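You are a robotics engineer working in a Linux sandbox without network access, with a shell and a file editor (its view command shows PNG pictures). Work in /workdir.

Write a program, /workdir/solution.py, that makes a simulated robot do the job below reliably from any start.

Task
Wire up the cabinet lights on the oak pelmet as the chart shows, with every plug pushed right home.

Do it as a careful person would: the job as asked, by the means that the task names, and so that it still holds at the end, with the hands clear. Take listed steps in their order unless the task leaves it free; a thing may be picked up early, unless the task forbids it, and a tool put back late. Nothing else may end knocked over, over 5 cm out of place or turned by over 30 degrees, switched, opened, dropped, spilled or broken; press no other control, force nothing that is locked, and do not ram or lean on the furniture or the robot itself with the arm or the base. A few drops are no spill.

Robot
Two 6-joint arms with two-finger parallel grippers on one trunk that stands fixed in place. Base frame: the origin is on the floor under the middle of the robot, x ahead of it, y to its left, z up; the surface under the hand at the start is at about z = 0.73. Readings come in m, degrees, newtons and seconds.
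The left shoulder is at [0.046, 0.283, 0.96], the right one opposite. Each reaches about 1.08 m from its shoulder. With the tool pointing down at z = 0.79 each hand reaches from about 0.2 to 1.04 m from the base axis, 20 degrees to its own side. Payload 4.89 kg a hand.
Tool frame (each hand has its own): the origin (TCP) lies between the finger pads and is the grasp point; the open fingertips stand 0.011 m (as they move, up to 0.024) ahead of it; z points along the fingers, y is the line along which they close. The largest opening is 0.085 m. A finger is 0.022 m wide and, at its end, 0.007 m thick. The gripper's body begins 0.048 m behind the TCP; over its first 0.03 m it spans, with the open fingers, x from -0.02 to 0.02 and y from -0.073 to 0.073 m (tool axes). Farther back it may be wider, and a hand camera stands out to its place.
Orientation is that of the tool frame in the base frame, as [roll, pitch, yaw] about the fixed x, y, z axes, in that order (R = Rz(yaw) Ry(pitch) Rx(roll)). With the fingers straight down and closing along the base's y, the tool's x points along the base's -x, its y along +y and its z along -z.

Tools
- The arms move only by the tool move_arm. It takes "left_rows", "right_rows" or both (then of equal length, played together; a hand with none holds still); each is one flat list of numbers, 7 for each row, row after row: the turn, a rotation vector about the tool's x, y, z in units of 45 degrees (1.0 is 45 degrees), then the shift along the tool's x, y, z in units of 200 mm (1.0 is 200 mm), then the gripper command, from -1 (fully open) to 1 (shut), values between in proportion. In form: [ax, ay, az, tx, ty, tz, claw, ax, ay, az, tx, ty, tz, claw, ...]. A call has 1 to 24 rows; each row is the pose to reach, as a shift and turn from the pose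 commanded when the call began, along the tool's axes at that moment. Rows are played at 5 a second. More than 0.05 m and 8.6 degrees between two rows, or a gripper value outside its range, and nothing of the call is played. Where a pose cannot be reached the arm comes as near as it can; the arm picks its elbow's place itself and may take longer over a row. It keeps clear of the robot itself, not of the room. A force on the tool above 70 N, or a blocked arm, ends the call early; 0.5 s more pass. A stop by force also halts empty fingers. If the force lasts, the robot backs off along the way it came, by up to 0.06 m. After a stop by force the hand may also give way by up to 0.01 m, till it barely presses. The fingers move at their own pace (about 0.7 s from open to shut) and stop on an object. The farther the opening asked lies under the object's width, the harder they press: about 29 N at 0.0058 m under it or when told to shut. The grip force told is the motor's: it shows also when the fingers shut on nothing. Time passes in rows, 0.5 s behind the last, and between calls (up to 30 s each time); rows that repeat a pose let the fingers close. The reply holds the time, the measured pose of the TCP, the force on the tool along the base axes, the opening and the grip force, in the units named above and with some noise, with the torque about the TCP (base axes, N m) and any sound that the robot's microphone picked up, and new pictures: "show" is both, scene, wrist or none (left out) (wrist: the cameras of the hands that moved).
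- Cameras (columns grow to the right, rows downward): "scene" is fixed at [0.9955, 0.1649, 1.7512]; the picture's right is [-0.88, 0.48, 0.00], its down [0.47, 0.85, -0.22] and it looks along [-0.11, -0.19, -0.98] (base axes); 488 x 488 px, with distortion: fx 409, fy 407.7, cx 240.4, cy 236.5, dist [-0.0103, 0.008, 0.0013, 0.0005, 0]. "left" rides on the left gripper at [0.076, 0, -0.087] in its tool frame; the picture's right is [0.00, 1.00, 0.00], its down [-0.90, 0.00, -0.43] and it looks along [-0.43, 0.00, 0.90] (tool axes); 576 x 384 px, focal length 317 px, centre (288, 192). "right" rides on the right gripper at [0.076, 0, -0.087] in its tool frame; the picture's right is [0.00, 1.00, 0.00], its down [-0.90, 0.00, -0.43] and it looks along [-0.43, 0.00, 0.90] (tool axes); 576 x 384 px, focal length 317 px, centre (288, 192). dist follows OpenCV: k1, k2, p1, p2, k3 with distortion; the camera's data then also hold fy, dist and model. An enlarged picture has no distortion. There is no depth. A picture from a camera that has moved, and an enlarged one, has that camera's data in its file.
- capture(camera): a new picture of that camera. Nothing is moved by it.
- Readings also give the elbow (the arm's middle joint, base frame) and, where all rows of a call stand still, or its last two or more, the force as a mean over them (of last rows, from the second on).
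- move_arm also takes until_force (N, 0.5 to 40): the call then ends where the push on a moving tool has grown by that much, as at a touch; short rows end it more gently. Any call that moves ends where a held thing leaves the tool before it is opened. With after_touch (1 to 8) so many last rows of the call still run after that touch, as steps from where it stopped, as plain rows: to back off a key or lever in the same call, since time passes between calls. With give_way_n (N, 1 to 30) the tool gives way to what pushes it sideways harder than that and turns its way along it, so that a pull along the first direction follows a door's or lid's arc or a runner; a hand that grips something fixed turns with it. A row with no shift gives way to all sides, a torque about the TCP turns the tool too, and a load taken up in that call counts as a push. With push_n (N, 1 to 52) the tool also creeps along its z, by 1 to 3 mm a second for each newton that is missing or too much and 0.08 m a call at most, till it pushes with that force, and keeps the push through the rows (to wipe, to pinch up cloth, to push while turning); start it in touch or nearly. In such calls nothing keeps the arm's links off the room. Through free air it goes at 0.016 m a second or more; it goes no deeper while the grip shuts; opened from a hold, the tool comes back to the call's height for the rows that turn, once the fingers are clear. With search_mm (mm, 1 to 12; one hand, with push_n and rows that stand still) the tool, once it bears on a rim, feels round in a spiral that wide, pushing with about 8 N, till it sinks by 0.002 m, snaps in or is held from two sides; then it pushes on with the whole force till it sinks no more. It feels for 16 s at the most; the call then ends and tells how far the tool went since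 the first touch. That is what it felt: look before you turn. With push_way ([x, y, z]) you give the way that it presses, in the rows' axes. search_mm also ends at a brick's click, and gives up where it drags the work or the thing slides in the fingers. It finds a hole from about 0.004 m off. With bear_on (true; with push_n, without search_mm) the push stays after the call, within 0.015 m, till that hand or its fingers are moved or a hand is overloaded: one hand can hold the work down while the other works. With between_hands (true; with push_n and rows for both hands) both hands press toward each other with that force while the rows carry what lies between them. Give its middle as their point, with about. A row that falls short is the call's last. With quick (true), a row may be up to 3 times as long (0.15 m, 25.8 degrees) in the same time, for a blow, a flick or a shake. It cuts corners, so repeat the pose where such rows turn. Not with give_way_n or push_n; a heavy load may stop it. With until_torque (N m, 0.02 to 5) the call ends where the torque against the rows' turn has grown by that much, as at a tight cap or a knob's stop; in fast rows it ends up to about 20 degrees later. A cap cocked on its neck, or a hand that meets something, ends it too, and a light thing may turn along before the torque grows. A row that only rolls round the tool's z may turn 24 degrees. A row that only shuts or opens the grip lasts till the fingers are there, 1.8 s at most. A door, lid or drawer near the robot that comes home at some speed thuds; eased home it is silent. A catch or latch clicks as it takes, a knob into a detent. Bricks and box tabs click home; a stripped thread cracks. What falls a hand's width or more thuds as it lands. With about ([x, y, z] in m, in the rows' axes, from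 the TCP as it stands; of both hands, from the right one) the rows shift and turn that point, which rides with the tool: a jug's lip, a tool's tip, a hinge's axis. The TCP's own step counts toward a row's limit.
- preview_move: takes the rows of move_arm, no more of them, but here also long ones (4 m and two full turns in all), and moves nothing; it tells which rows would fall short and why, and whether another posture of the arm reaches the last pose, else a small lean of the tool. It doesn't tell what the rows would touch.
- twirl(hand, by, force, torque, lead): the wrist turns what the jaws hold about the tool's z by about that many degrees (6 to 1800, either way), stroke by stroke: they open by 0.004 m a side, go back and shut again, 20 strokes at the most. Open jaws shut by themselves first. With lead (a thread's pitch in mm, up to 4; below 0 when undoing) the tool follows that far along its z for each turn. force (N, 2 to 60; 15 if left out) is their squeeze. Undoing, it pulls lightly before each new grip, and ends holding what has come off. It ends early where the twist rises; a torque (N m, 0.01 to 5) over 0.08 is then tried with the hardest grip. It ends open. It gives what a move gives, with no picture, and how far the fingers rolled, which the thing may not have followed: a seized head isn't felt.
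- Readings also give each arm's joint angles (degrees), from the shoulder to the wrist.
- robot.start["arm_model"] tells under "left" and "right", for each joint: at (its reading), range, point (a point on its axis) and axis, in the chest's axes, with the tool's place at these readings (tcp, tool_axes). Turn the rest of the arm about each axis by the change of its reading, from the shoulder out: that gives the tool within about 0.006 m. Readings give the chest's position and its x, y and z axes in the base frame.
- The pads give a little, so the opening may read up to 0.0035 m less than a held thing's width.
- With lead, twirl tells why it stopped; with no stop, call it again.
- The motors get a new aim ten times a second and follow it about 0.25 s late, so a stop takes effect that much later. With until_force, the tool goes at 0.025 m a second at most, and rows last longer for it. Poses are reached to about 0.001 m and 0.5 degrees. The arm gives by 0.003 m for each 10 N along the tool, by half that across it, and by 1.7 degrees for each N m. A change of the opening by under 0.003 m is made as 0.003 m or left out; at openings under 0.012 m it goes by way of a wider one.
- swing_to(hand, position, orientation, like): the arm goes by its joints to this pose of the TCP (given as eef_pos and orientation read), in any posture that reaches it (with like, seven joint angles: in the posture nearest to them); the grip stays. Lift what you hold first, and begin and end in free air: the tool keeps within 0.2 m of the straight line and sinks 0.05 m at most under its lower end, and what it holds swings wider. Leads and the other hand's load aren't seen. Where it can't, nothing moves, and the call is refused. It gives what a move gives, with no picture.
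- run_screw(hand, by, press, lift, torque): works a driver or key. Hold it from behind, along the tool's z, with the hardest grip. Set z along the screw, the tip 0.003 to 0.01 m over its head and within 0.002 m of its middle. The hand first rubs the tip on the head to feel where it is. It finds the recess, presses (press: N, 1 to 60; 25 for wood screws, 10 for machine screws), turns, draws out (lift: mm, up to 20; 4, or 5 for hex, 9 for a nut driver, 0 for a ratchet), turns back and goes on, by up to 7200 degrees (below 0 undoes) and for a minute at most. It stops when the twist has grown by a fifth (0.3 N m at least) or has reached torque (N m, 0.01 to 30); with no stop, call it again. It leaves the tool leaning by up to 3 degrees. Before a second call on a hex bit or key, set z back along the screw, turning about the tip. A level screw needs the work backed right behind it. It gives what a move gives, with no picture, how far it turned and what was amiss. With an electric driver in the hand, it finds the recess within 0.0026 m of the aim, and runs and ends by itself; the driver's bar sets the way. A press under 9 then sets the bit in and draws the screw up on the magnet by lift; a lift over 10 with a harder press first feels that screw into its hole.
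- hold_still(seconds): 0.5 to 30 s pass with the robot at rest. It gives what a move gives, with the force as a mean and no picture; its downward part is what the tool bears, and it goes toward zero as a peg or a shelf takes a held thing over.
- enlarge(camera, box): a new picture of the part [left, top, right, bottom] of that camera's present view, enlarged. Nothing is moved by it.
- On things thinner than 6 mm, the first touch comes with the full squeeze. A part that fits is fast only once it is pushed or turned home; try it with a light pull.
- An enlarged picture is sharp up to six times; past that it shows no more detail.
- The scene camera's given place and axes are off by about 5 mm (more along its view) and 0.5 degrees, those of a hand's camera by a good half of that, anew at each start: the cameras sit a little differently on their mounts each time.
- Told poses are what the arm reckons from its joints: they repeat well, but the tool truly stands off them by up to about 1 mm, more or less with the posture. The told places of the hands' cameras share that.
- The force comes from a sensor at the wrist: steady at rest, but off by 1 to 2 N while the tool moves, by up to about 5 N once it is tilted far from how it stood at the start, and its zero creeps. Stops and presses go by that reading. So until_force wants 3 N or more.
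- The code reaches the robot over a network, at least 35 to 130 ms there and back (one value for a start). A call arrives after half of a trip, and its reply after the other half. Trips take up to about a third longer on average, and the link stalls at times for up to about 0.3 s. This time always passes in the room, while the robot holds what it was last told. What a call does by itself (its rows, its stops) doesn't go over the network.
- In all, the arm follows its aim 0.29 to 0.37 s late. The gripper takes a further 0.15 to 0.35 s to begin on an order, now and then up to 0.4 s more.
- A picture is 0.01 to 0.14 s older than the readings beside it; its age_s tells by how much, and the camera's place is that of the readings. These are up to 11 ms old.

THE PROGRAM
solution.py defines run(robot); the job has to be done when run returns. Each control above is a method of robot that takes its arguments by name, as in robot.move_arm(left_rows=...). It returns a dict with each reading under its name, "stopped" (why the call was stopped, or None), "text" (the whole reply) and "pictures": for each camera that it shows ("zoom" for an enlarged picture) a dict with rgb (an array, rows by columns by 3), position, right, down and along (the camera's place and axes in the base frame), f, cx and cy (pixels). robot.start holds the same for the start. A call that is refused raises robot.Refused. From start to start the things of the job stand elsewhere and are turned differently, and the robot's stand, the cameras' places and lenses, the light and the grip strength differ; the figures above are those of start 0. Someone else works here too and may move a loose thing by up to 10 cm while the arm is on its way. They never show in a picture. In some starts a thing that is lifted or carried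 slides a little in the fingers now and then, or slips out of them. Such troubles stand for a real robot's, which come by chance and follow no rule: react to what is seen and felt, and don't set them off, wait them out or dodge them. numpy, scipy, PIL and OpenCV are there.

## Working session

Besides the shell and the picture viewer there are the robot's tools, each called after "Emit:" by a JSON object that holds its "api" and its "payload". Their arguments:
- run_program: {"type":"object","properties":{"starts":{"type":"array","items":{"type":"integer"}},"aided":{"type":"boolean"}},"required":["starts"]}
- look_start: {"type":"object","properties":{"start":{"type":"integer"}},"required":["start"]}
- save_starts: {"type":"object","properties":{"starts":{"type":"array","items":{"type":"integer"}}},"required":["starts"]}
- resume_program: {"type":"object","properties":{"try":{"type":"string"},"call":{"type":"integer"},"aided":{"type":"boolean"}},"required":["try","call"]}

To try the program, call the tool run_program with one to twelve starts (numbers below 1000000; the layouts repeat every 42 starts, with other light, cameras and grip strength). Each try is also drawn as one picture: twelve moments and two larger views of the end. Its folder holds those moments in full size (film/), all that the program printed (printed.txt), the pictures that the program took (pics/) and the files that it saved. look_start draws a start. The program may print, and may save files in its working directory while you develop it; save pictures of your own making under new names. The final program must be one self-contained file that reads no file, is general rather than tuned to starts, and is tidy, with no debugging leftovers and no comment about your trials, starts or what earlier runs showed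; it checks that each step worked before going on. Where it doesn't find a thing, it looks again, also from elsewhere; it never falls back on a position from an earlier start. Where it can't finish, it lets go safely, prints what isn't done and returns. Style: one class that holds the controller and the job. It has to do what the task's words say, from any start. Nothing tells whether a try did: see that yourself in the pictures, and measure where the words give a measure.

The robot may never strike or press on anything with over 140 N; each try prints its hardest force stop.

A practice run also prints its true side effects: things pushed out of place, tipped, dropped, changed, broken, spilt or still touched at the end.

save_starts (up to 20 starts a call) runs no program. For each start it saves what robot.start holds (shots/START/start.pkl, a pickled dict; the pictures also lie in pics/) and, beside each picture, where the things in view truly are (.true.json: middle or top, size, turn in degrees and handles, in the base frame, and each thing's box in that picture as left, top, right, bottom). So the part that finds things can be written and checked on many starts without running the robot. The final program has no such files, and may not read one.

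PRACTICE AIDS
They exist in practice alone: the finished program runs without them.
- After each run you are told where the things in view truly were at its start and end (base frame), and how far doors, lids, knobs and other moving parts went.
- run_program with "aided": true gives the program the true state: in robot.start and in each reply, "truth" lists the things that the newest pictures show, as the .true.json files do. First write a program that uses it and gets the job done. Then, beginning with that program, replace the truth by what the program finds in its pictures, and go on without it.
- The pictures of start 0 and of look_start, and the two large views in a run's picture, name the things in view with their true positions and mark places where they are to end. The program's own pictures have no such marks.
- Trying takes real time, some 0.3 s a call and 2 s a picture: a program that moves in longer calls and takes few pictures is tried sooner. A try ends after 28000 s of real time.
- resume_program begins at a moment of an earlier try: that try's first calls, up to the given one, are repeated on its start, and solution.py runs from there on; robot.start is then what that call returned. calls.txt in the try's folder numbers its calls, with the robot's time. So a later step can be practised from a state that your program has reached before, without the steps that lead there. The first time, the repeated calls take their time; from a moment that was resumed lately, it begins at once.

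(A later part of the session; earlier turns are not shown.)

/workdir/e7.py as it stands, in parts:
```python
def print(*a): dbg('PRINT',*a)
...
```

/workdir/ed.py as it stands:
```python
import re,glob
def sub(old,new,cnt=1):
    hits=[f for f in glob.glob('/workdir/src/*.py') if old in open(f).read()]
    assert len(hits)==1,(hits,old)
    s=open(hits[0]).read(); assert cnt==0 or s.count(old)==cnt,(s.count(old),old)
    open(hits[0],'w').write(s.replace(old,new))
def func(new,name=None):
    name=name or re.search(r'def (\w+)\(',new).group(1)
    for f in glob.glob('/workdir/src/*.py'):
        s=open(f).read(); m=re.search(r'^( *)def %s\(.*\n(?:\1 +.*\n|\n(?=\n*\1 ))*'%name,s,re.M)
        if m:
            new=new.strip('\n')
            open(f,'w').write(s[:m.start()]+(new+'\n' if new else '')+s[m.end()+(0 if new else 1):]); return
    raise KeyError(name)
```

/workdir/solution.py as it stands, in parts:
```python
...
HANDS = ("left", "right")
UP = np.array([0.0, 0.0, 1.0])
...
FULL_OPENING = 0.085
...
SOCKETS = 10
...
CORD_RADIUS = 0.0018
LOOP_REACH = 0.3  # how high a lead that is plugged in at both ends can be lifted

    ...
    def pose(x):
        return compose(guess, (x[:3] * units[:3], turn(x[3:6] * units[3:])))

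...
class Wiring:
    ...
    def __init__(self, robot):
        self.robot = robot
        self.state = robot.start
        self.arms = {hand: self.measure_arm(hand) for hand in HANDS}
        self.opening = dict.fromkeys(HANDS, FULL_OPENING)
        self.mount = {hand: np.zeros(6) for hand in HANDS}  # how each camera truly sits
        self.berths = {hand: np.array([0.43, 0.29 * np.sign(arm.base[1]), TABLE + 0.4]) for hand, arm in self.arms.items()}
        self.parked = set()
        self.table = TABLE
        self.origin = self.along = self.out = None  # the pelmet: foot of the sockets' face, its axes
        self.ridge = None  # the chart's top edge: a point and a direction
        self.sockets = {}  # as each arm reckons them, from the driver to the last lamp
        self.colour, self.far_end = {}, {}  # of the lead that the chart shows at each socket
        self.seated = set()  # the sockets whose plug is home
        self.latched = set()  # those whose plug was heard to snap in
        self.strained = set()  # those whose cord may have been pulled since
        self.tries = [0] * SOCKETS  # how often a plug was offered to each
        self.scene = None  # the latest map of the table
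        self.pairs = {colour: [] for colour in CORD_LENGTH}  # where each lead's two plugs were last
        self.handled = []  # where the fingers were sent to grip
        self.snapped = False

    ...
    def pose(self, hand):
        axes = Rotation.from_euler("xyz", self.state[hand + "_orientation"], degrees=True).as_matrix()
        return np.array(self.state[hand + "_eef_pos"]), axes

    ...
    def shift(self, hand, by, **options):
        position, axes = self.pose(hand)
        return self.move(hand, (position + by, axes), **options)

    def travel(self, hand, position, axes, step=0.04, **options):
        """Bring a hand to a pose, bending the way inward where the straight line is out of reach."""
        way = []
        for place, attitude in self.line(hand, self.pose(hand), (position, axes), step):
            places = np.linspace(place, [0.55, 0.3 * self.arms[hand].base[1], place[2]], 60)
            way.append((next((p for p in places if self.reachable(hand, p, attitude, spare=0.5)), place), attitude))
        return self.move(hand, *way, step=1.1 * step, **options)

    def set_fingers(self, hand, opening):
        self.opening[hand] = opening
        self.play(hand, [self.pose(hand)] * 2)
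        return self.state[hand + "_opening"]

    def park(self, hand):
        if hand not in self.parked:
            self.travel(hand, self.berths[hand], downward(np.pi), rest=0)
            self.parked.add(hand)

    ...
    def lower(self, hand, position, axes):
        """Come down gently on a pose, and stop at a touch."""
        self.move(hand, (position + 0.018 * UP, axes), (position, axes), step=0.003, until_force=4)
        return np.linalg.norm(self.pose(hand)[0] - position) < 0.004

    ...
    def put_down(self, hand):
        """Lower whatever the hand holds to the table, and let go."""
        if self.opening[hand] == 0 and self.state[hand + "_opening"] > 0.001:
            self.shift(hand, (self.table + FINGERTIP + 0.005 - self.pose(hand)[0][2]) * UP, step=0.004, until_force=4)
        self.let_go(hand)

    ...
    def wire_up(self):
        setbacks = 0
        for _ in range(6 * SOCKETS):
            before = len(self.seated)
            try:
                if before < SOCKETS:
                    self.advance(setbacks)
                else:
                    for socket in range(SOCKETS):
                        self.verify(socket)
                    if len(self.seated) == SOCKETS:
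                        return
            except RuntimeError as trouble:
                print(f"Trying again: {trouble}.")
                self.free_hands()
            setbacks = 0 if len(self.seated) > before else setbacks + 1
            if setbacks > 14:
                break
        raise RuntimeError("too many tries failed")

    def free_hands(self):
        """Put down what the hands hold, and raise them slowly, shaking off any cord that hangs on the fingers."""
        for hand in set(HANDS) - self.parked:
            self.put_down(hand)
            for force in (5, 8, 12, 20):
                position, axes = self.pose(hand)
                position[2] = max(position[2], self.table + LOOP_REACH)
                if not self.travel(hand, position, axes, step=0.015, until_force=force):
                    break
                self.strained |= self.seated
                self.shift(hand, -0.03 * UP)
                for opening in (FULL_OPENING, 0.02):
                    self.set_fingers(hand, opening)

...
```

```bash
cd /workdir && cat > /tmp/p.py <<'EOF'
from ed import *
func('''
    def free_hands(self):
        for hand in set(HANDS) - self.parked:
            self.put_down(hand)
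            self.withdraw(hand)
''')
sub('''    def park(self, hand):
        if hand not in self.parked:
''','''    def withdraw(self, hand):
        """Raise a hand that was among the cords slowly, shaking off one that hangs on its fingers."""
        if hand not in self.among_cords:
            return
        self.among_cords.remove(hand)
        position, axes = self.pose(hand)
        for force in (5, 8, 12, 20):
            if not self.travel(hand, np.r_[position[:2], self.table + LOOP_REACH], axes, rest=0, until_force=force):
                return
            self.strained |= self.seated
            self.shift(hand, -0.015 * UP)
            for opening in (FULL_OPENING, 0.02):
                self.set_fingers(hand, opening)

    def park(self, hand):
        if hand not in self.parked:
            self.withdraw(hand)
''')
sub('''        self.parked = set()
''','''        self.parked, self.among_cords = set(), set()  # of hands
''')
sub('''stop at a touch."""
''','''stop at a touch."""
        self.among_cords.add(hand)
''')
sub('''            try:
                if before < SOCKETS:''','''            try:
                self.free_hands()
                if before < SOCKETS:''')
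sub('''                print(f"Trying again: {trouble}.")
                self.free_hands()
''','''                print(f"Trying again: {trouble}.")
''')
sub('LOOP_REACH = 0.3 ','LOOP_REACH = 0.28 ')
EOF
PYTHONPATH=. python /tmp/p.py; cat src/*.py dev_head.py e7.py > solution.py; python -c "import solution"
```

```text
(no output)
```

Emit:
{"api": "run_program", "payload": {"starts": [194,195,196,197,198,199,200,201,202,203,205,206]}}

```text
start 194: the program ran to its end; ended at 949 s after 519 calls; force stops 0; side effects: none; picture: runs/020_start194/film.png
truly, at the start (base frame, m): red supply lead middle [0.7, -0.268, 0.733]; red supply plug middle [0.733, -0.179, 0.736], turned 90.0 degrees; red supply plug middle [0.692, -0.173, 0.736], turned 69.0 degrees; red supply lead middle [0.664, -0.086, 0.733]; red supply plug middle [0.663, 0.01, 0.736], turned 111.0 degrees; red supply plug middle [0.623, 0.0, 0.736], turned 90.0 degrees; white lamp lead middle [0.721, 0.02, 0.732]; white lamp plug middle [0.758, 0.149, 0.736], turned 92.0 degrees; white lamp plug middle [0.717, 0.154, 0.736], turned 82.0 degrees; white lamp lead middle [0.835, 0.381, 0.732]; white lamp plug middle [0.793, 0.254, 0.736], turned 69.0 degrees; white lamp plug middle [0.756, 0.273, 0.736], turned 64.0 degrees; white lamp lead middle [0.614, 0.25, 0.732]; white lamp plug middle [0.646, 0.123, 0.736], turned 97.0 degrees; white lamp plug middle [0.605, 0.113, 0.736], turned 111.0 degrees; oak oil bottle middle [0.737, -0.473, 0.783], turned 90.0 degrees
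truly, at the end (base frame, m): red supply lead middle [0.669, -0.136, 0.745]; red supply plug middle [0.578, -0.098, 0.76], turned -85.0 degrees; red supply plug middle [0.578, -0.16, 0.76], turned 49.0 degrees; red supply lead middle [0.67, -0.028, 0.746]; red supply plug middle [0.578, 0.002, 0.76], turned 32.0 degrees; red supply plug middle [0.578, -0.052, 0.76], turned -26.0 degrees; white lamp lead middle [0.694, 0.161, 0.743]; white lamp plug middle [0.576, 0.282, 0.76], turned 8.0 degrees; white lamp plug middle [0.577, 0.046, 0.76], turned 30.0 degrees; white lamp lead middle [0.687, 0.225, 0.745]; white lamp plug middle [0.576, 0.09, 0.76], turned -151.0 degrees; white lamp plug middle [0.576, 0.361, 0.76], turned -32.0 degrees; white lamp lead middle [0.693, 0.204, 0.743]; white lamp plug middle [0.576, 0.203, 0.76], turned -115.0 degrees; white lamp plug middle [0.576, 0.134, 0.76], turned -90.0 degrees; wiring chart middle [0.33, 0.123, 0.863], turned 93.0 degrees

start 195: the program ran to its end; ended at 730 s after 409 calls; force stops 0; side effects: none; picture: runs/020_start195/film.png
truly, at the start (base frame, m): red supply lead middle [0.848, -0.272, 0.733]; red supply plug middle [0.857, -0.177, 0.736], turned 105.0 degrees; red supply plug middle [0.815, -0.183, 0.736], turned 84.0 degrees; red supply lead middle [0.626, -0.201, 0.733]; red supply plug middle [0.672, -0.117, 0.736], turned 81.0 degrees; red supply plug middle [0.632, -0.106, 0.736], turned 61.0 degrees; white lamp lead middle [0.736, -0.073, 0.732]; white lamp plug middle [0.801, 0.04, 0.736], turned 58.0 degrees; white lamp plug middle [0.764, 0.06, 0.736], turned 57.0 degrees; white lamp lead middle [0.857, 0.259, 0.732]; white lamp plug middle [0.807, 0.134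, 0.736], turned 65.0 degrees; white lamp plug middle [0.771, 0.155, 0.736], turned 61.0 degrees; white lamp lead middle [0.602, 0.105, 0.732]; white lamp plug middle [0.662, -0.008, 0.736], turned 112.0 degrees; white lamp plug middle [0.626, -0.03, 0.736], turned 139.0 degrees; wiring chart middle [0.328, 0.0, 0.863], turned 87.0 degrees
truly, at the end (base frame, m): red supply lead middle [0.67, -0.23, 0.746]; red supply plug middle [0.578, -0.198, 0.76], turned 144.0 degrees; red supply plug middle [0.578, -0.26, 0.76], turned 9.0 degrees; red supply lead middle [0.67, -0.128, 0.746]; red supply plug middle [0.578, -0.098, 0.76], turned 10.0 degrees; red supply plug middle [0.578, -0.152, 0.76], turned -57.0 degrees; white lamp lead middle [0.707, 0.072, 0.741]; white lamp plug middle [0.576, 0.103, 0.76], turned 21.0 degrees; white lamp plug middle [0.576, 0.034, 0.76], turned -64.0 degrees; white lamp lead middle [0.688, 0.126, 0.744]; white lamp plug middle [0.576, -0.01, 0.76], turned -92.0 degrees; white lamp plug middle [0.576, 0.261, 0.76], turned 125.0 degrees; white lamp lead middle [0.617, 0.053, 0.752]; white lamp plug middle [0.576, -0.054, 0.76], turned 100.0 degrees; white lamp plug middle [0.576, 0.182, 0.76], turned -101.0 degrees; wiring chart middle [0.328, 0.0, 0.863], turned 87.0 degrees

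start 196: the program ran to its end; ended at 742 s after 426 calls; force stops 0; side effects: none; picture: runs/020_start196/film.png
truly, at the start (base frame, m): red supply lead middle [0.641, -0.321, 0.733]; red supply plug middle [0.648, -0.226, 0.736], turned 99.0 degrees; red supply plug middle [0.606, -0.233, 0.736], turned 7.0 degrees; red supply lead middle [0.65, -0.224, 0.733]; red supply plug middle [0.666, -0.14, 0.736], turned 111.0 degrees; red supply plug middle [0.624, -0.136, 0.736], turned 120.0 degrees; white lamp lead middle [0.814, -0.17, 0.732]; white lamp plug middle [0.805, -0.036, 0.736], turned 111.0 degrees; white lamp plug middle [0.764, -0.045, 0.736], turned 101.0 degrees; white lamp lead middle [0.834, 0.227, 0.732]; white lamp plug middle [0.798, 0.098, 0.736], turned 72.0 degrees; white lamp plug middle [0.759, 0.115, 0.736], turned 67.0 degrees; white lamp lead middle [0.692, 0.078, 0.732]; white lamp plug middle [0.678, -0.058, 0.736], turned 55.0 degrees; white lamp plug middle [0.639, -0.041, 0.736], turned 67.0 degrees; wiring chart middle [0.321, 0.005, 0.863], turned 91.0 degrees
truly, at the end (base frame, m): red supply lead middle [0.668, -0.233, 0.745]; red supply plug middle [0.578, -0.198, 0.76], turned -156.0 degrees; red supply plug middle [0.578, -0.26, 0.76], turned 76.0 degrees; red supply lead middle [0.662, -0.141, 0.743]; red supply plug middle [0.578, -0.098, 0.76], turned -164.0 degrees; red supply plug middle [0.578, -0.152, 0.76], turned -32.0 degrees; white lamp lead middle [0.689, 0.125, 0.765]; white lamp plug middle [0.576, 0.261, 0.76], turned -84.0 degrees; white lamp plug middle [0.576, -0.01, 0.76], turned 77.0 degrees; white lamp lead middle [0.694, 0.083, 0.749]; white lamp plug middle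 [0.576, 0.034, 0.76], turned 173.0 degrees; white lamp plug middle [0.576, 0.103, 0.76], turned -68.0 degrees; white lamp lead middle [0.694, 0.075, 0.742]; white lamp plug middle [0.576, -0.054, 0.76], turned -142.0 degrees; white lamp plug middle [0.576, 0.182, 0.76], turned -173.0 degrees; wiring chart middle [0.321, 0.005, 0.863], turned 91.0 degrees

start 197: the program ran to its end; ended at 724 s after 410 calls; force stops 0; side effects: none; picture: runs/020_start197/film.png
truly, at the start (base frame, m): red supply lead middle [0.867, -0.221, 0.733]; red supply plug middle [0.865, -0.125, 0.736], turned 112.0 degrees; red supply plug middle [0.824, -0.136, 0.736], turned 91.0 degrees; red supply lead middle [0.651, -0.23, 0.733]; red supply plug middle [0.702, -0.151, 0.736], turned 67.0 degrees; red supply plug middle [0.663, -0.134, 0.736], turned -57.0 degrees; white lamp lead middle [0.779, 0.001, 0.732]; white lamp plug middle [0.824, 0.128, 0.736], turned 88.0 degrees; white lamp plug middle [0.783, 0.136, 0.736], turned 78.0 degrees; white lamp lead middle [0.823, 0.385, 0.732]; white lamp plug middle [0.825, 0.25, 0.736], turned 88.0 degrees; white lamp plug middle [0.783, 0.256, 0.736], turned 83.0 degrees; white lamp lead middle [0.738, 0.121, 0.732]; white lamp plug middle [0.729, -0.013, 0.736], turned 83.0 degrees; white lamp plug middle [0.688, -0.004, 0.736], turned 79.0 degrees; wiring chart middle [0.386, 0.005, 0.863], turned 88.0 degrees
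truly, at the end (base frame, m): red supply lead middle [0.72, -0.18, 0.746]; red supply plug middle [0.628, -0.148, 0.76], turned -165.0 degrees; red supply plug middle [0.628, -0.21, 0.76], turned -42.0 degrees; red supply lead middle [0.72, -0.071, 0.746]; red supply plug middle [0.628, -0.048, 0.76], turned -141.0 degrees; red supply plug middle [0.628, -0.102, 0.76], turned -107.0 degrees; white lamp lead middle [0.733, 0.145, 0.741]; white lamp plug middle [0.626, 0.153, 0.76], turned -8.0 degrees; white lamp plug middle [0.626, 0.084, 0.76], turned -88.0 degrees; white lamp lead middle [0.739, 0.179, 0.745]; white lamp plug middle [0.626, 0.04, 0.76], turned -42.0 degrees; white lamp plug middle [0.626, 0.311, 0.76], turned 168.0 degrees; white lamp lead middle [0.738, 0.116, 0.741]; white lamp plug middle [0.626, -0.004, 0.76], turned -114.0 degrees; white lamp plug middle [0.626, 0.232, 0.76], turned -90.0 degrees; wiring chart middle [0.386, 0.005, 0.863], turned 88.0 degrees

start 198: the program ran to its end; ended at 880 s after 479 calls; force stops 0; side effects: none; picture: runs/020_start198/film.png
truly, at the start (base frame, m): red supply lead middle [0.819, -0.243, 0.733]; red supply plug middle [0.842, -0.151, 0.736], turned 96.0 degrees; red supply plug middle [0.8, -0.15, 0.736], turned 76.0 degrees; red supply lead middle [0.616, -0.296, 0.733]; red supply plug middle [0.637, -0.203, 0.736], turned 98.0 degrees; red supply plug middle [0.595, -0.204, 0.736], turned 77.0 degrees; white lamp lead middle [0.7, -0.049, 0.732]; white lamp plug middle [0.745, 0.07, 0.736], turned 65.0 degrees; white lamp plug middle [0.707, 0.088, 0.736], turned 55.0 degrees; white lamp lead middle [0.78, 0.281, 0.732]; white lamp plug middle [0.817, 0.151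, 0.736], turned 103.0 degrees; white lamp plug middle [0.775, 0.146, 0.736], turned 98.0 degrees; white lamp lead middle [0.627, 0.085, 0.732]; white lamp plug middle [0.67, -0.038, 0.736], turned 97.0 degrees; white lamp plug middle [0.631, -0.052, 0.736], turned 117.0 degrees; wiring chart middle [0.33, -0.009, 0.863], turned 91.0 degrees
truly, at the end (base frame, m): red supply lead middle [0.67, -0.23, 0.745]; red supply plug middle [0.579, -0.198, 0.759], turned 0.0 degrees; red supply plug middle [0.578, -0.26, 0.76], turned -15.0 degrees; red supply lead middle [0.67, -0.125, 0.747]; red supply plug middle [0.578, -0.098, 0.76], turned 167.0 degrees; red supply plug middle [0.578, -0.152, 0.761], turned -154.0 degrees; white lamp lead middle [0.682, 0.128, 0.743]; white lamp plug middle [0.576, 0.103, 0.76], turned -79.0 degrees; white lamp plug middle [0.576, 0.034, 0.76], turned 39.0 degrees; white lamp lead middle [0.685, 0.124, 0.744]; white lamp plug middle [0.576, -0.01, 0.76], turned -112.0 degrees; white lamp plug middle [0.576, 0.261, 0.76], turned 95.0 degrees; white lamp lead middle [0.634, 0.069, 0.746]; white lamp plug middle [0.576, -0.054, 0.76], turned -42.0 degrees; white lamp plug middle [0.576, 0.182, 0.76], turned -85.0 degrees; wiring chart middle [0.33, -0.009, 0.863], turned 91.0 degrees

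start 199: the program ran to its end; ended at 767 s after 429 calls; force stops 0; side effects: none; picture: runs/020_start199/film.png
truly, at the start (base frame, m): red supply lead middle [0.624, 0.357, 0.733]; red supply plug middle [0.56, 0.287, 0.736], turned -112.0 degrees; red supply plug middle [0.596, 0.266, 0.736], turned -169.0 degrees; red supply lead middle [0.63, 0.22, 0.733]; red supply plug middle [0.632, 0.123, 0.736], turned 52.0 degrees; red supply plug middle [0.67, 0.139, 0.736], turned -86.0 degrees; white lamp lead middle [0.474, 0.082, 0.732]; white lamp plug middle [0.506, -0.049, 0.736], turned -59.0 degrees; white lamp plug middle [0.544, -0.033, 0.736], turned -69.0 degrees; white lamp lead middle [0.581, -0.294, 0.732]; white lamp plug middle [0.507, -0.182, 0.736], turned -60.0 degrees; white lamp plug middle [0.545, -0.164, 0.736], turned -64.0 degrees; white lamp lead middle [0.652, -0.091, 0.732]; white lamp plug middle [0.657, 0.044, 0.736], turned -95.0 degrees; white lamp plug middle [0.699, 0.035, 0.736], turned -100.0 degrees; oak oil bottle middle [0.563, 0.573, 0.783], turned -90.0 degrees
truly, at the end (base frame, m): red supply lead middle [0.631, 0.236, 0.745]; red supply plug middle [0.722, 0.198, 0.76], turned 120.0 degrees; red supply plug middle [0.722, 0.26, 0.76], turned 120.0 degrees; red supply lead middle [0.633, 0.142, 0.746]; red supply plug middle [0.722, 0.098, 0.76], turned -129.0 degrees; red supply plug middle [0.722, 0.152, 0.76], turned -160.0 degrees; white lamp lead middle [0.597, -0.09, 0.742]; white lamp plug middle [0.724, -0.103, 0.76], turned -147.0 degrees; white lamp plug middle [0.724, -0.034, 0.76], turned 137.0 degrees; white lamp lead middle [0.611, -0.126, 0.746]; white lamp plug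 middle [0.724, 0.01, 0.76], turned -86.0 degrees; white lamp plug middle [0.724, -0.261, 0.76], turned 3.0 degrees; white lamp lead middle [0.63, -0.067, 0.746]; white lamp plug middle [0.724, -0.182, 0.76], turned 86.0 degrees; white lamp plug middle [0.724, 0.054, 0.76], turned -89.0 degrees

start 200: the program ran to its end; ended at 1071 s after 566 calls; force stops 0; side effects: none; picture: runs/020_start200/film.png
truly, at the start (base frame, m): red supply lead middle [0.821, -0.165, 0.733]; red supply plug middle [0.856, -0.076, 0.736], turned 89.0 degrees; red supply plug middle [0.814, -0.07, 0.736], turned 68.0 degrees; red supply lead middle [0.675, -0.134, 0.733]; red supply plug middle [0.664, -0.04, 0.736], turned 117.0 degrees; red supply plug middle [0.624, -0.054, 0.736], turned 97.0 degrees; white lamp lead middle [0.715, 0.016, 0.732]; white lamp plug middle [0.735, 0.149, 0.736], turned 99.0 degrees; white lamp plug middle [0.693, 0.149, 0.736], turned 89.0 degrees; white lamp lead middle [0.645, 0.292, 0.732]; white lamp plug middle [0.642, 0.158, 0.736], turned 74.0 degrees; white lamp plug middle [0.601, 0.165, 0.736], turned 74.0 degrees; white lamp lead middle [0.645, 0.22, 0.734]; white lamp plug middle [0.662, 0.088, 0.736], turned 92.0 degrees; white lamp plug middle [0.619, 0.087, 0.736], turned 96.0 degrees; oak oil bottle middle [0.737, -0.523, 0.783], turned 90.0 degrees
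truly, at the end (base frame, m): red supply lead middle [0.67, -0.18, 0.746]; red supply plug middle [0.578, -0.148, 0.76], turned -3.0 degrees; red supply plug middle [0.578, -0.21, 0.76], turned -13.0 degrees; red supply lead middle [0.67, -0.076, 0.747]; red supply plug middle [0.578, -0.048, 0.761], turned 174.0 degrees; red supply plug middle [0.578, -0.102, 0.76], turned 154.0 degrees; white lamp lead middle [0.58, 0.128, 0.792]; white lamp plug middle [0.576, 0.232, 0.76], turned -54.0 degrees; white lamp plug middle [0.576, -0.004, 0.76], turned 65.0 degrees; white lamp lead middle [0.702, 0.14, 0.742]; white lamp plug middle [0.576, 0.084, 0.76], turned -70.0 degrees; white lamp plug middle [0.576, 0.153, 0.76], turned 91.0 degrees; white lamp lead middle [0.634, 0.189, 0.777]; white lamp plug middle [0.576, 0.04, 0.76], turned -146.0 degrees; white lamp plug middle [0.576, 0.311, 0.76], turned -8.0 degrees; wiring chart middle [0.317, -0.007, 0.863], turned 90.0 degrees

start 201: the program ran to its end; ended at 1114 s after 586 calls; force stops 0; side effects: none; picture: runs/020_start201/film.png
truly, at the start (base frame, m): red supply lead middle [0.781, -0.456, 0.733]; red supply plug middle [0.752, -0.366, 0.736], turned 128.0 degrees; red supply plug middle [0.716, -0.387, 0.736], turned 108.0 degrees; red supply lead middle [0.657, -0.337, 0.733]; red supply plug middle [0.649, -0.242, 0.736], turned 116.0 degrees; red supply plug middle [0.609, -0.255, 0.736], turned 95.0 degrees; white lamp lead middle [0.726, -0.158, 0.732]; white lamp plug middle [0.8, -0.046, 0.736], turned 74.0 degrees; white lamp plug middle [0.762, -0.029, 0.736], turned 64.0 degrees; white lamp lead middle [0.759, 0.184, 0.733]; white lamp plug middle [0.821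, 0.065, 0.736], turned 145.0 degrees; white lamp plug middle [0.781, 0.051, 0.736], turned -103.0 degrees; white lamp lead middle [0.705, 0.111, 0.733]; white lamp plug middle [0.646, -0.009, 0.736], turned -47.0 degrees; white lamp plug middle [0.61, 0.014, 0.736], turned -7.0 degrees; oak oil bottle middle [0.737, -0.673, 0.783], turned 90.0 degrees
truly, at the end (base frame, m): red supply lead middle [0.67, -0.33, 0.747]; red supply plug middle [0.578, -0.298, 0.761], turned -144.0 degrees; red supply plug middle [0.578, -0.36, 0.76], turned -142.0 degrees; red supply lead middle [0.67, -0.225, 0.747]; red supply plug middle [0.578, -0.198, 0.76], turned -150.0 degrees; red supply plug middle [0.578, -0.252, 0.76], turned -145.0 degrees; white lamp lead middle [0.694, -0.037, 0.743]; white lamp plug middle [0.576, 0.082, 0.76], turned 179.0 degrees; white lamp plug middle [0.576, -0.154, 0.76], turned -91.0 degrees; white lamp lead middle [0.67, 0.018, 0.756]; white lamp plug middle [0.576, -0.066, 0.76], turned -59.0 degrees; white lamp plug middle [0.576, 0.003, 0.76], turned 170.0 degrees; white lamp lead middle [0.687, 0.025, 0.74]; white lamp plug middle [0.576, -0.11, 0.76], turned 161.0 degrees; white lamp plug middle [0.576, 0.161, 0.76], turned -74.0 degrees; wiring chart middle [0.331, -0.129, 0.863], turned 90.0 degrees

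start 202: the program ran to its end; ended at 787 s after 441 calls; force stops 0; side effects: none; picture: runs/020_start202/film.png
truly, at the start (base frame, m): red supply lead middle [0.604, -0.396, 0.733]; red supply plug middle [0.678, -0.336, 0.736], turned 60.0 degrees; red supply plug middle [0.645, -0.31, 0.736], turned 39.0 degrees; red supply lead middle [0.67, -0.205, 0.733]; red supply plug middle [0.687, -0.112, 0.736], turned 114.0 degrees; red supply plug middle [0.645, -0.113, 0.736], turned 79.0 degrees; white lamp lead middle [0.734, -0.025, 0.732]; white lamp plug middle [0.794, 0.085, 0.736], turned 60.0 degrees; white lamp plug middle [0.76, 0.109, 0.736], turned 40.0 degrees; white lamp lead middle [0.725, 0.311, 0.732]; white lamp plug middle [0.765, 0.183, 0.736], turned 104.0 degrees; white lamp plug middle [0.723, 0.177, 0.736], turned 100.0 degrees; white lamp lead middle [0.598, 0.089, 0.732]; white lamp plug middle [0.651, -0.029, 0.736], turned 108.0 degrees; white lamp plug middle [0.613, -0.047, 0.736], turned 128.0 degrees; oak oil bottle middle [0.737, -0.573, 0.783], turned 90.0 degrees
truly, at the end (base frame, m): red supply lead middle [0.67, -0.23, 0.746]; red supply plug middle [0.578, -0.198, 0.76], turned 97.0 degrees; red supply plug middle [0.578, -0.26, 0.76], turned 51.0 degrees; red supply lead middle [0.67, -0.126, 0.747]; red supply plug middle [0.578, -0.098, 0.76], turned -127.0 degrees; red supply plug middle [0.578, -0.152, 0.76], turned -19.0 degrees; white lamp lead middle [0.673, 0.132, 0.743]; white lamp plug middle [0.576, 0.103, 0.76], turned 71.0 degrees; white lamp plug middle [0.576, 0.034, 0.76], turned -81.0 degrees; white lamp lead middle [0.688, 0.129, 0.743]; white lamp plug middle [0.576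, -0.01, 0.76], turned -53.0 degrees; white lamp plug middle [0.576, 0.261, 0.76], turned -117.0 degrees; white lamp lead middle [0.62, 0.077, 0.744]; white lamp plug middle [0.576, 0.182, 0.76], turned -50.0 degrees; white lamp plug middle [0.576, -0.054, 0.76], turned -102.0 degrees; wiring chart middle [0.337, -0.022, 0.863], turned 91.0 degrees

start 203: the program ran to its end; ended at 743 s after 428 calls; force stops 0; side effects: none; picture: runs/020_start203/film.png
truly, at the start (base frame, m): red supply lead middle [0.696, -0.307, 0.733]; red supply plug middle [0.716, -0.214, 0.736], turned 98.0 degrees; red supply plug middle [0.674, -0.214, 0.736], turned 77.0 degrees; red supply lead middle [0.608, -0.098, 0.733]; red supply plug middle [0.668, -0.026, 0.736], turned 62.0 degrees; red supply plug middle [0.631, -0.006, 0.736], turned 67.0 degrees; white lamp lead middle [0.72, -0.053, 0.732]; white lamp plug middle [0.808, 0.048, 0.736], turned 67.0 degrees; white lamp plug middle [0.772, 0.07, 0.736], turned 57.0 degrees; white lamp lead middle [0.811, 0.347, 0.732]; white lamp plug middle [0.778, 0.217, 0.736], turned 73.0 degrees; white lamp plug middle [0.739, 0.233, 0.736], turned 68.0 degrees; white lamp lead middle [0.595, 0.241, 0.732]; white lamp plug middle [0.647, 0.127, 0.736], turned 110.0 degrees; white lamp plug middle [0.612, 0.104, 0.736], turned 159.0 degrees; oak oil bottle middle [0.737, -0.473, 0.783], turned 90.0 degrees
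truly, at the end (base frame, m): red supply lead middle [0.669, -0.133, 0.746]; red supply plug middle [0.578, -0.098, 0.76], turned -145.0 degrees; red supply plug middle [0.578, -0.16, 0.76], turned -102.0 degrees; red supply lead middle [0.668, -0.032, 0.745]; red supply plug middle [0.578, 0.002, 0.76], turned -13.0 degrees; red supply plug middle [0.578, -0.052, 0.76], turned -52.0 degrees; white lamp lead middle [0.688, 0.223, 0.745]; white lamp plug middle [0.576, 0.361, 0.76], turned -13.0 degrees; white lamp plug middle [0.576, 0.09, 0.76], turned -75.0 degrees; white lamp lead middle [0.707, 0.179, 0.743]; white lamp plug middle [0.576, 0.134, 0.76], turned -157.0 degrees; white lamp plug middle [0.576, 0.203, 0.76], turned 125.0 degrees; white lamp lead middle [0.694, 0.161, 0.742]; white lamp plug middle [0.576, 0.046, 0.76], turned 141.0 degrees; white lamp plug middle [0.576, 0.282, 0.76], turned -150.0 degrees; wiring chart middle [0.336, 0.091, 0.863], turned 91.0 degrees

start 205: the program ran to its end; ended at 813 s after 419 calls; force stops 0; side effects: none; picture: runs/020_start205/film.png
truly, at the start (base frame, m): red supply lead middle [0.78, -0.349, 0.733]; red supply plug middle [0.799, -0.256, 0.736], turned 98.0 degrees; red supply plug middle [0.757, -0.256, 0.736], turned 78.0 degrees; red supply lead middle [0.714, -0.177, 0.733]; red supply plug middle [0.737, -0.085, 0.736], turned 96.0 degrees; red supply plug middle [0.695, -0.084, 0.736], turned 76.0 degrees; white lamp lead middle [0.837, -0.17, 0.732]; white lamp plug middle [0.817, -0.037, 0.736], turned 116.0 degrees; white lamp plug middle [0.777, -0.05, 0.736], turned 106.0 degrees; white lamp lead middle [0.823, 0.233, 0.732]; white lamp plug middle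 [0.828, 0.099, 0.736], turned 90.0 degrees; white lamp plug middle [0.787, 0.104, 0.736], turned 85.0 degrees; white lamp lead middle [0.676, 0.184, 0.732]; white lamp plug middle [0.662, 0.05, 0.736], turned 81.0 degrees; white lamp plug middle [0.622, 0.061, 0.736], turned 76.0 degrees; wiring chart middle [0.318, -0.056, 0.863], turned 89.0 degrees
truly, at the end (base frame, m): red supply lead middle [0.67, -0.231, 0.745]; red supply plug middle [0.578, -0.198, 0.76], turned -53.0 degrees; red supply plug middle [0.578, -0.26, 0.759], turned 2.0 degrees; red supply lead middle [0.67, -0.126, 0.746]; red supply plug middle [0.578, -0.098, 0.76], turned -51.0 degrees; red supply plug middle [0.578, -0.152, 0.76], turned -11.0 degrees; white lamp lead middle [0.688, 0.129, 0.77]; white lamp plug middle [0.576, 0.261, 0.76], turned 11.0 degrees; white lamp plug middle [0.576, -0.01, 0.76], turned -89.0 degrees; white lamp lead middle [0.692, 0.105, 0.753]; white lamp plug middle [0.576, 0.034, 0.76], turned -135.0 degrees; white lamp plug middle [0.576, 0.103, 0.76], turned 146.0 degrees; white lamp lead middle [0.687, 0.068, 0.746]; white lamp plug middle [0.576, -0.054, 0.76], turned 134.0 degrees; white lamp plug middle [0.576, 0.182, 0.76], turned -129.0 degrees; wiring chart middle [0.318, -0.056, 0.863], turned 89.0 degrees

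start 206: the program ran to its end; ended at 766 s after 427 calls; force stops 0; side effects: none; picture: runs/020_start206/film.png
truly, at the start (base frame, m): red supply lead middle [0.769, -0.354, 0.733]; red supply plug middle [0.817, -0.271, 0.736], turned 80.0 degrees; red supply plug middle [0.777, -0.259, 0.736], turned 60.0 degrees; red supply lead middle [0.621, -0.288, 0.733]; red supply plug middle [0.634, -0.194, 0.736], turned 103.0 degrees; red supply plug middle [0.592, -0.198, 0.736], turned 82.0 degrees; white lamp lead middle [0.735, -0.09, 0.732]; white lamp plug middle [0.733, 0.044, 0.736], turned 109.0 degrees; white lamp plug middle [0.692, 0.037, 0.736], turned 99.0 degrees; white lamp lead middle [0.785, 0.27, 0.732]; white lamp plug middle [0.776, 0.136, 0.736], turned 83.0 degrees; white lamp plug middle [0.735, 0.145, 0.736], turned 79.0 degrees; white lamp lead middle [0.629, 0.03, 0.732]; white lamp plug middle [0.681, -0.094, 0.736], turned 110.0 degrees; white lamp plug middle [0.64, -0.104, 0.736], turned 105.0 degrees; oak oil bottle middle [0.737, -0.623, 0.783], turned 90.0 degrees
truly, at the end (base frame, m): red supply lead middle [0.67, -0.28, 0.746]; red supply plug middle [0.578, -0.248, 0.76], turned 136.0 degrees; red supply plug middle [0.578, -0.31, 0.76], turned 37.0 degrees; red supply lead middle [0.67, -0.175, 0.746]; red supply plug middle [0.578, -0.148, 0.76], turned -165.0 degrees; red supply plug middle [0.578, -0.202, 0.76], turned 122.0 degrees; white lamp lead middle [0.691, 0.061, 0.741]; white lamp plug middle [0.576, 0.053, 0.76], turned 15.0 degrees; white lamp plug middle [0.576, -0.016, 0.76], turned -64.0 degrees; white lamp lead middle [0.689, 0.076, 0.744]; white lamp plug middle [0.576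, -0.06, 0.76], turned -175.0 degrees; white lamp plug middle [0.576, 0.211, 0.76], turned -148.0 degrees; white lamp lead middle [0.634, 0.018, 0.745]; white lamp plug middle [0.577, -0.104, 0.76], turned 176.0 degrees; white lamp plug middle [0.576, 0.132, 0.76], turned -89.0 degrees; wiring chart middle [0.326, -0.014, 0.863], turned 87.0 degrees
```

```bash
cd /workdir; cat s.sh; ./s.sh 020 | cut -c1-170
```

```text
#!/bin/bash
# brief summary of a batch
for d in runs/$1_*; do echo "== $d takes $(grep -c ^TAKE $d/out.txt) snaps $(grep -c '^ push' $d/out.txt)"; grep -E "^(PRINT|CRASH|SLID|NOSNAP|REPUSH|LAID|TOW|DOUBT|NOTHOME|END|[A-Za-z]*Error)" $d/out.txt | cut -c1-150 | uniq -c; grep -o "'heard': '[^']*'" $d/out.txt | sort | uniq -c | tr '\n' ' '; grep -c leant $d/out.txt; done
== runs/020_start194 takes 12 snaps 10
      1 LAID [ 76. 105.]
      1 TOW left [107. 127.] [171.  64.] 2.1
      1 TOW left [191. 251.] [ 31. 251.] 4.6
      1 TOW left [ 72. 241.] [31. 87.] 4.3
      1 LAID [210. 105.]
      1 PRINT All leads are plugged in as the chart shows.
      1 END 949.4 [0.565  0.081  0.7307] [0.0001 1.     0.    ]
     10 'heard': 'snap' 0
== runs/020_start195 takes 10 snaps 10
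      1 PRINT All leads are plugged in as the chart shows.
      1 END 730.1 [ 0.5647 -0.0189  0.7305] [0.0018 1.     0.    ]
     10 'heard': 'snap' 0
== runs/020_start196 takes 10 snaps 10
      1 TOW right [-214.  138.] [-259.  216.] 2.0
      1 PRINT All leads are plugged in as the chart shows.
      1 END 742.0 [ 0.5651 -0.0194  0.7299] [-0.0005  1.     -0.    ]
     10 'heard': 'snap' 0
== runs/020_start197 takes 10 snaps 10
      1 PRINT All leads are plugged in as the chart shows.
      1 END 723.5 [0.6155 0.0307 0.7296] [ 0.0003  1.     -0.    ]
     10 'heard': 'snap' 0
== runs/020_start198 takes 10 snaps 10
      1 TOW left [168. 132.] [252. 217.] 5.5
      1 PRINT Trying again: the lead is caught or has slipped.
      1 REPUSH [-0.6 -0.1  0.5] [ 0.  -0.2  0. ] False [-0.5  0.1  0.4] [-0.1  0.1 -0.1] False
      1 REPUSH [-0.4  0.   0.7] [-0.1 -0.3  0.1] False [-0.4 -0.1  0.7] [ 0.  -0.1  0. ] False
      1 REPUSH [-1.   0.1  0.2] [0.2 0.2 0.1] False [-0.8 -0.   0.2] [0.2 0.1 0.3] False
      1 REPUSH [-1.3 -0.1 -1.9] [0.1 0.3 0.3] False [-1.2  0.1 -1.1] [-0.2  0.2  0. ] False
      1 REPUSH [-0.6  0.   1.6] [-0.1 -0.6  0. ] False [-0.2  0.   1. ] [ 0.1 -0.2  0. ] False
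      1 PRINT All leads are plugged in as the chart shows.
      1 END 880.0 [ 0.5651 -0.0193  0.7299] [ 0.0001  1.     -0.    ]
     10 'heard': 'snap' 0
== runs/020_start199 takes 11 snaps 10
      1 LAID [ 44. 105.]
      1 PRINT All leads are plugged in as the chart shows.
      1 END 766.8 [0.7356 0.0194 0.7309] [ 0.0021 -1.     -0.    ]
     10 'heard': 'snap' 0
== runs/020_start200 takes 11 snaps 10
      1 TOW left [250. 120.] [170. 258.] 3.5
      1 TOW left [177. 150.] [237. 254.] 4.1
      1 PRINT Trying again: the lead is caught or has slipped.
      1 PRINT Trying again: there is less room to take the plug than it seemed.
      1 TOW left [162. 197.] [ 24. 117.] 3.8
      1 REPUSH [-0.8  0.5  0.6] [-0.1 -0.1  0.2] False [-0.8  0.4  0.5] [ 0.1 -0.   0.1] False
      1 REPUSH [-1.   0.3  0.7] [-0.1  0.2 -0.1] False [-0.9  0.1  0.5] [-0.1 -0.2  0. ] False
      1 REPUSH [-0.8  0.1  0.5] [-0.5 -0.1 -0.2] False [-0.5  0.2  0.5] [ 0.  -0.1  0. ] False
      1 REPUSH [0.1 0.3 2.7] [-0.2  0.7  0.2] False [0.1 0.5 2.7] [ 0.2 -0.2  0. ] False
      1 REPUSH [-0.6  0.6  0.8] [ 0.  -0.3 -0.3] False [-0.4  0.4  0.5] [0.  0.2 0. ] False
      1 NOTHOME 8 [-1.9  0.3 -0.8] [-0.9 -1.5 -0.1] 158
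      1 REPUSH [-2.1  0.4 -0.2] [0.4 0.1 0.1] False [-1.8  0.3 -0. ] [0.  0.7 0. ] False
      1 REPUSH [0.3 0.4 2.5] [ 0.1 -0.5 -0.1] False [0.6 0.3 1.9] [ 0.1 -0.2  0. ] False
      1 PRINT All leads are plugged in as the chart shows.
      1 END 1070.6 [0.5653 0.0312 0.7299] [0.0005 1.     0.    ]
     10 'heard': 'snap' 0
== runs/020_start201 takes 12 snaps 10
      1 TOW left [220. 176.] [375. 134.] 5.7
      1 PRINT Trying again: the lead is caught or has slipped.
      1 LAID [139.  75.]
      1 LAID [ 79. 105.]
      1 REPUSH [-0.7  0.3  0.1] [ 0.3  0.2 -0.4] False [-0.6  0.4 -0.1] [-0.2 -0.4  0.1] False
      1 REPUSH [-0.6  0.6  0.5] [-0.  -0.3 -0.3] False [-0.7  0.5  0.5] [ 0.  -0.1 -0.2] False
      1 REPUSH [-0.2  0.4  0.2] [ 0.   0.1 -0.3] False [-0.2  0.5  0.1] [-0.1 -0.3  0.2] False
      1 REPUSH [-0.5  0.2 -0.2] [-0.  -0.3 -0.2] False [-0.5  0.4 -0.1] [-0.1 -0.2  0.1] False
      1 REPUSH [-0.8  0.2  0.1] [0.2 0.1 0.2] False [-0.6  0.4 -0.1] [-0.1 -0.4  0. ] False
      1 REPUSH [-0.1  0.5  2.6] [0.1 0.6 0.1] False [-0.1  0.5  2.6] [-0.2 -0.1  0. ] False
      1 REPUSH [-1.1  0.3  0.4] [-0.3 -0.9 -0.3] False [-0.5  0.1  0.2] [0.3 0.5 0. ] False
      1 REPUSH [0.1 0.6 1.5] [ 0.2 -0.4  0. ] False [0.4 0.5 1. ] [0.  0.2 0. ] False
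      1 REPUSH [0.2 0.4 0.8] [-0.1 -0.5  0. ] False [0.3 0.4 0.5] [0.  0.3 0.1] False
      1 PRINT All leads are plugged in as the chart shows.
      1 END 1114.0 [ 0.565  -0.1192  0.7302] [0.0008 1.     0.    ]
     10 'heard': 'snap' 0
== runs/020_start202 takes 11 snaps 10
      1 LAID [210. 105.]
      1 PRINT All leads are plugged in as the chart shows.
      1 END 786.8 [ 0.5654 -0.0194  0.7303] [ 0.0012  1.     -0.    ]
     10 'heard': 'snap' 0
== runs/020_start203 takes 10 snaps 10
      1 TOW left [62. 72.] [ 16. 150.] 1.0
      1 PRINT All leads are plugged in as the chart shows.
      1 END 743.0 [0.5656 0.081  0.7298] [-0.0016  1.      0.    ]
     10 'heard': 'snap' 0
== runs/020_start205 takes 10 snaps 10
      1 PRINT All leads are plugged in as the chart shows.
      1 END 812.5 [ 0.5647 -0.0192  0.7299] [0.0002 1.     0.    ]
     10 'heard': 'snap' 0
== runs/020_start206 takes 10 snaps 10
      1 TOW right [ 21. 104.] [ 99. 149.] 6.3
      1 PRINT All leads are plugged in as the chart shows.
      1 END 766.5 [ 0.5648 -0.069   0.7303] [0.0008 1.     0.    ]
     10 'heard': 'snap' 0
```

```bash
cd /workdir && for a in "194 4" "206 4" "198 1"; do set -- $a; echo == $a; grep -v "^  fit" runs/020_start$1/out.txt | grep -A9 -- "-> $2 " | grep -v "seen\|survey" | cut -c1-200; grep "inspect $2" runs/020_start$1/out.txt; done; grep "inspect" runs/020_start194/out.txt | tail -10
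```

```text
== 194 4
TAKE white [ 70. 151.] -> 4 left 1.4 True
 took 1.3 True [ 6.   0.  19.8] [180.   0.   0.] 0.0123 
 held [ 5.8  0.  19.7] [180.    0.1   0. ] 46
   # 235 371.3 left {'push_n': 16, 'search_mm': 4} stopped in row 3 (left hand): it sank and bears again, or is held from two  [0.5881, 0.0459, 0.7812] [-180.0, 1.4, 180.0] [1.0, 0.9, -0.5] 0.0123 {'t
   # 236 374.1 left {'until_force': 26} stopped in row 11 (left hand): the force on the tool changed by as much as  [0.585, 0.0463, 0.7814] [-179.4, 1.3, -179.8] [-5.3, 0.5, -0.2] 0.0123 {'heard': 'sn
 push [-4.6  0.4  0.9] [0.  1.3 0. ] False [-1.4  0.2  1.1] [0.5 1.3 0.2] True
 inspect 4 [-1.3  0.1  1.6] [ 0.  -4.7  0.1] 49
TAKE white [ 65. 193.] -> 8 left 1.4 True
 inspect 4 [-1.3  0.1  1.6] [ 0.  -4.7  0.1] 49
 inspect 4 [-1.3  0.1  1.2] [ 0.1 -4.7  0.3] 135
== 206 4
TAKE white [ 58. 133.] -> 4 right 0.9 True
 took 0.6 True [ 5.7 -0.  18.9] [180.   -0.2   0. ] 0.0123 
 held [ 5.7 -0.  19.9] [180.    0.3   0. ] 39
   # 222 356.6 right {'push_n': 16, 'search_mm': 4} stopped in row 3 (right hand): it sank and bears again, or is held from two [0.5861, -0.1038, 0.7807] [180.0, 2.0, 179.8] [-1.5, 0.6, -0.7] 0.0123 {
   # 223 359.8 right {'until_force': 26}  [0.5838, -0.1041, 0.7809] [179.7, 1.3, 179.7] [21.2, 1.1, -6.1] 0.0123 {'heard': 'snap'}
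 push [-3.2  0.3 -0.2] [-0.   1.7 -0.2] False [-0.6  0.5  0.1] [-0.1  0.2 -0.3] True
 inspect 4 [-1.   0.2  0.4] [-0.2 -0.5 -0.3] 42
 inspect 4 [-1.   0.2  0.4] [-0.2 -0.5 -0.3] 42
 inspect 4 [-0.6  0.2  0.5] [-0.2 -5.7 -0.2] 117
== 198 1
TAKE red [-130.  269.] -> 1 right 2.3 True
 took 2.3 True [ 5.9 -0.  20.3] [180.   -0.1   0. ] 0.0124 
 held [ 5.5  0.  20.7] [180.    0.6   0. ] 80
   # 339 605.5 right {'push_n': 16, 'search_mm': 4} stopped in row 3 (right hand): it sank and bears again, or is held from two [0.588, -0.1979, 0.7794] [179.8, 1.4, 180.0] [0.7, -0.2, -0.1] 0.0124 {'
   # 340 609.0 right {'until_force': 26} stopped in row 14 (right hand): the force on the tool changed by as much as [0.5837, -0.1979, 0.7805] [180.0, 1.8, 180.0] [1.0, 0.1, -1.1] 0.0124 {'heard': 'sn
 push [-4.9 -0.3 -1.4] [-0.2  0.8  0. ] False [-0.8 -0.2 -0.4] [-0.   1.2  0. ] True
 inspect 1 [-0.7 -0.  -0.1] [ 0.2 -3.6  0.2] 83
TAKE white [173. 252.] -> 5 left 1.4 True
 inspect 1 [-0.7 -0.  -0.1] [ 0.2 -3.6  0.2] 83
 inspect 1 [-0.8 -0.1 -0.5] [ 0.1 -4.   0.2] 109
 inspect 0 [-0.7 -0.3  0.1] [-0.4 -2.2  0.1] 123
 inspect 1 [-0.7 -0.4  0.2] [-0.7 -0.5 -0. ] 126
 inspect 2 [-0.5 -0.  -0.3] [-0.8 -2.7 -0. ] 129
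 inspect 3 [-0.7 -0.5  0. ] [-0.3 -3.2  0.1] 132
 inspect 4 [-1.3  0.1  1.2] [ 0.1 -4.7  0.3] 135
 inspect 5 [0.8 0.1 2.8] [-0.1  9.   0.3] 138
 inspect 6 [-0.4  0.  -0. ] [-0.4 -8.2  0.3] 141
 inspect 7 [-0.7  0.4 -0.1] [ 0.8 -3.5 -0.1] 144
 inspect 8 [-0.7  0.3 -0. ] [ 0.  -0.1 -0.2] 147
 inspect 9 [-0.1 -0.3  1.6] [0.5 1.8 0.2] 150
```

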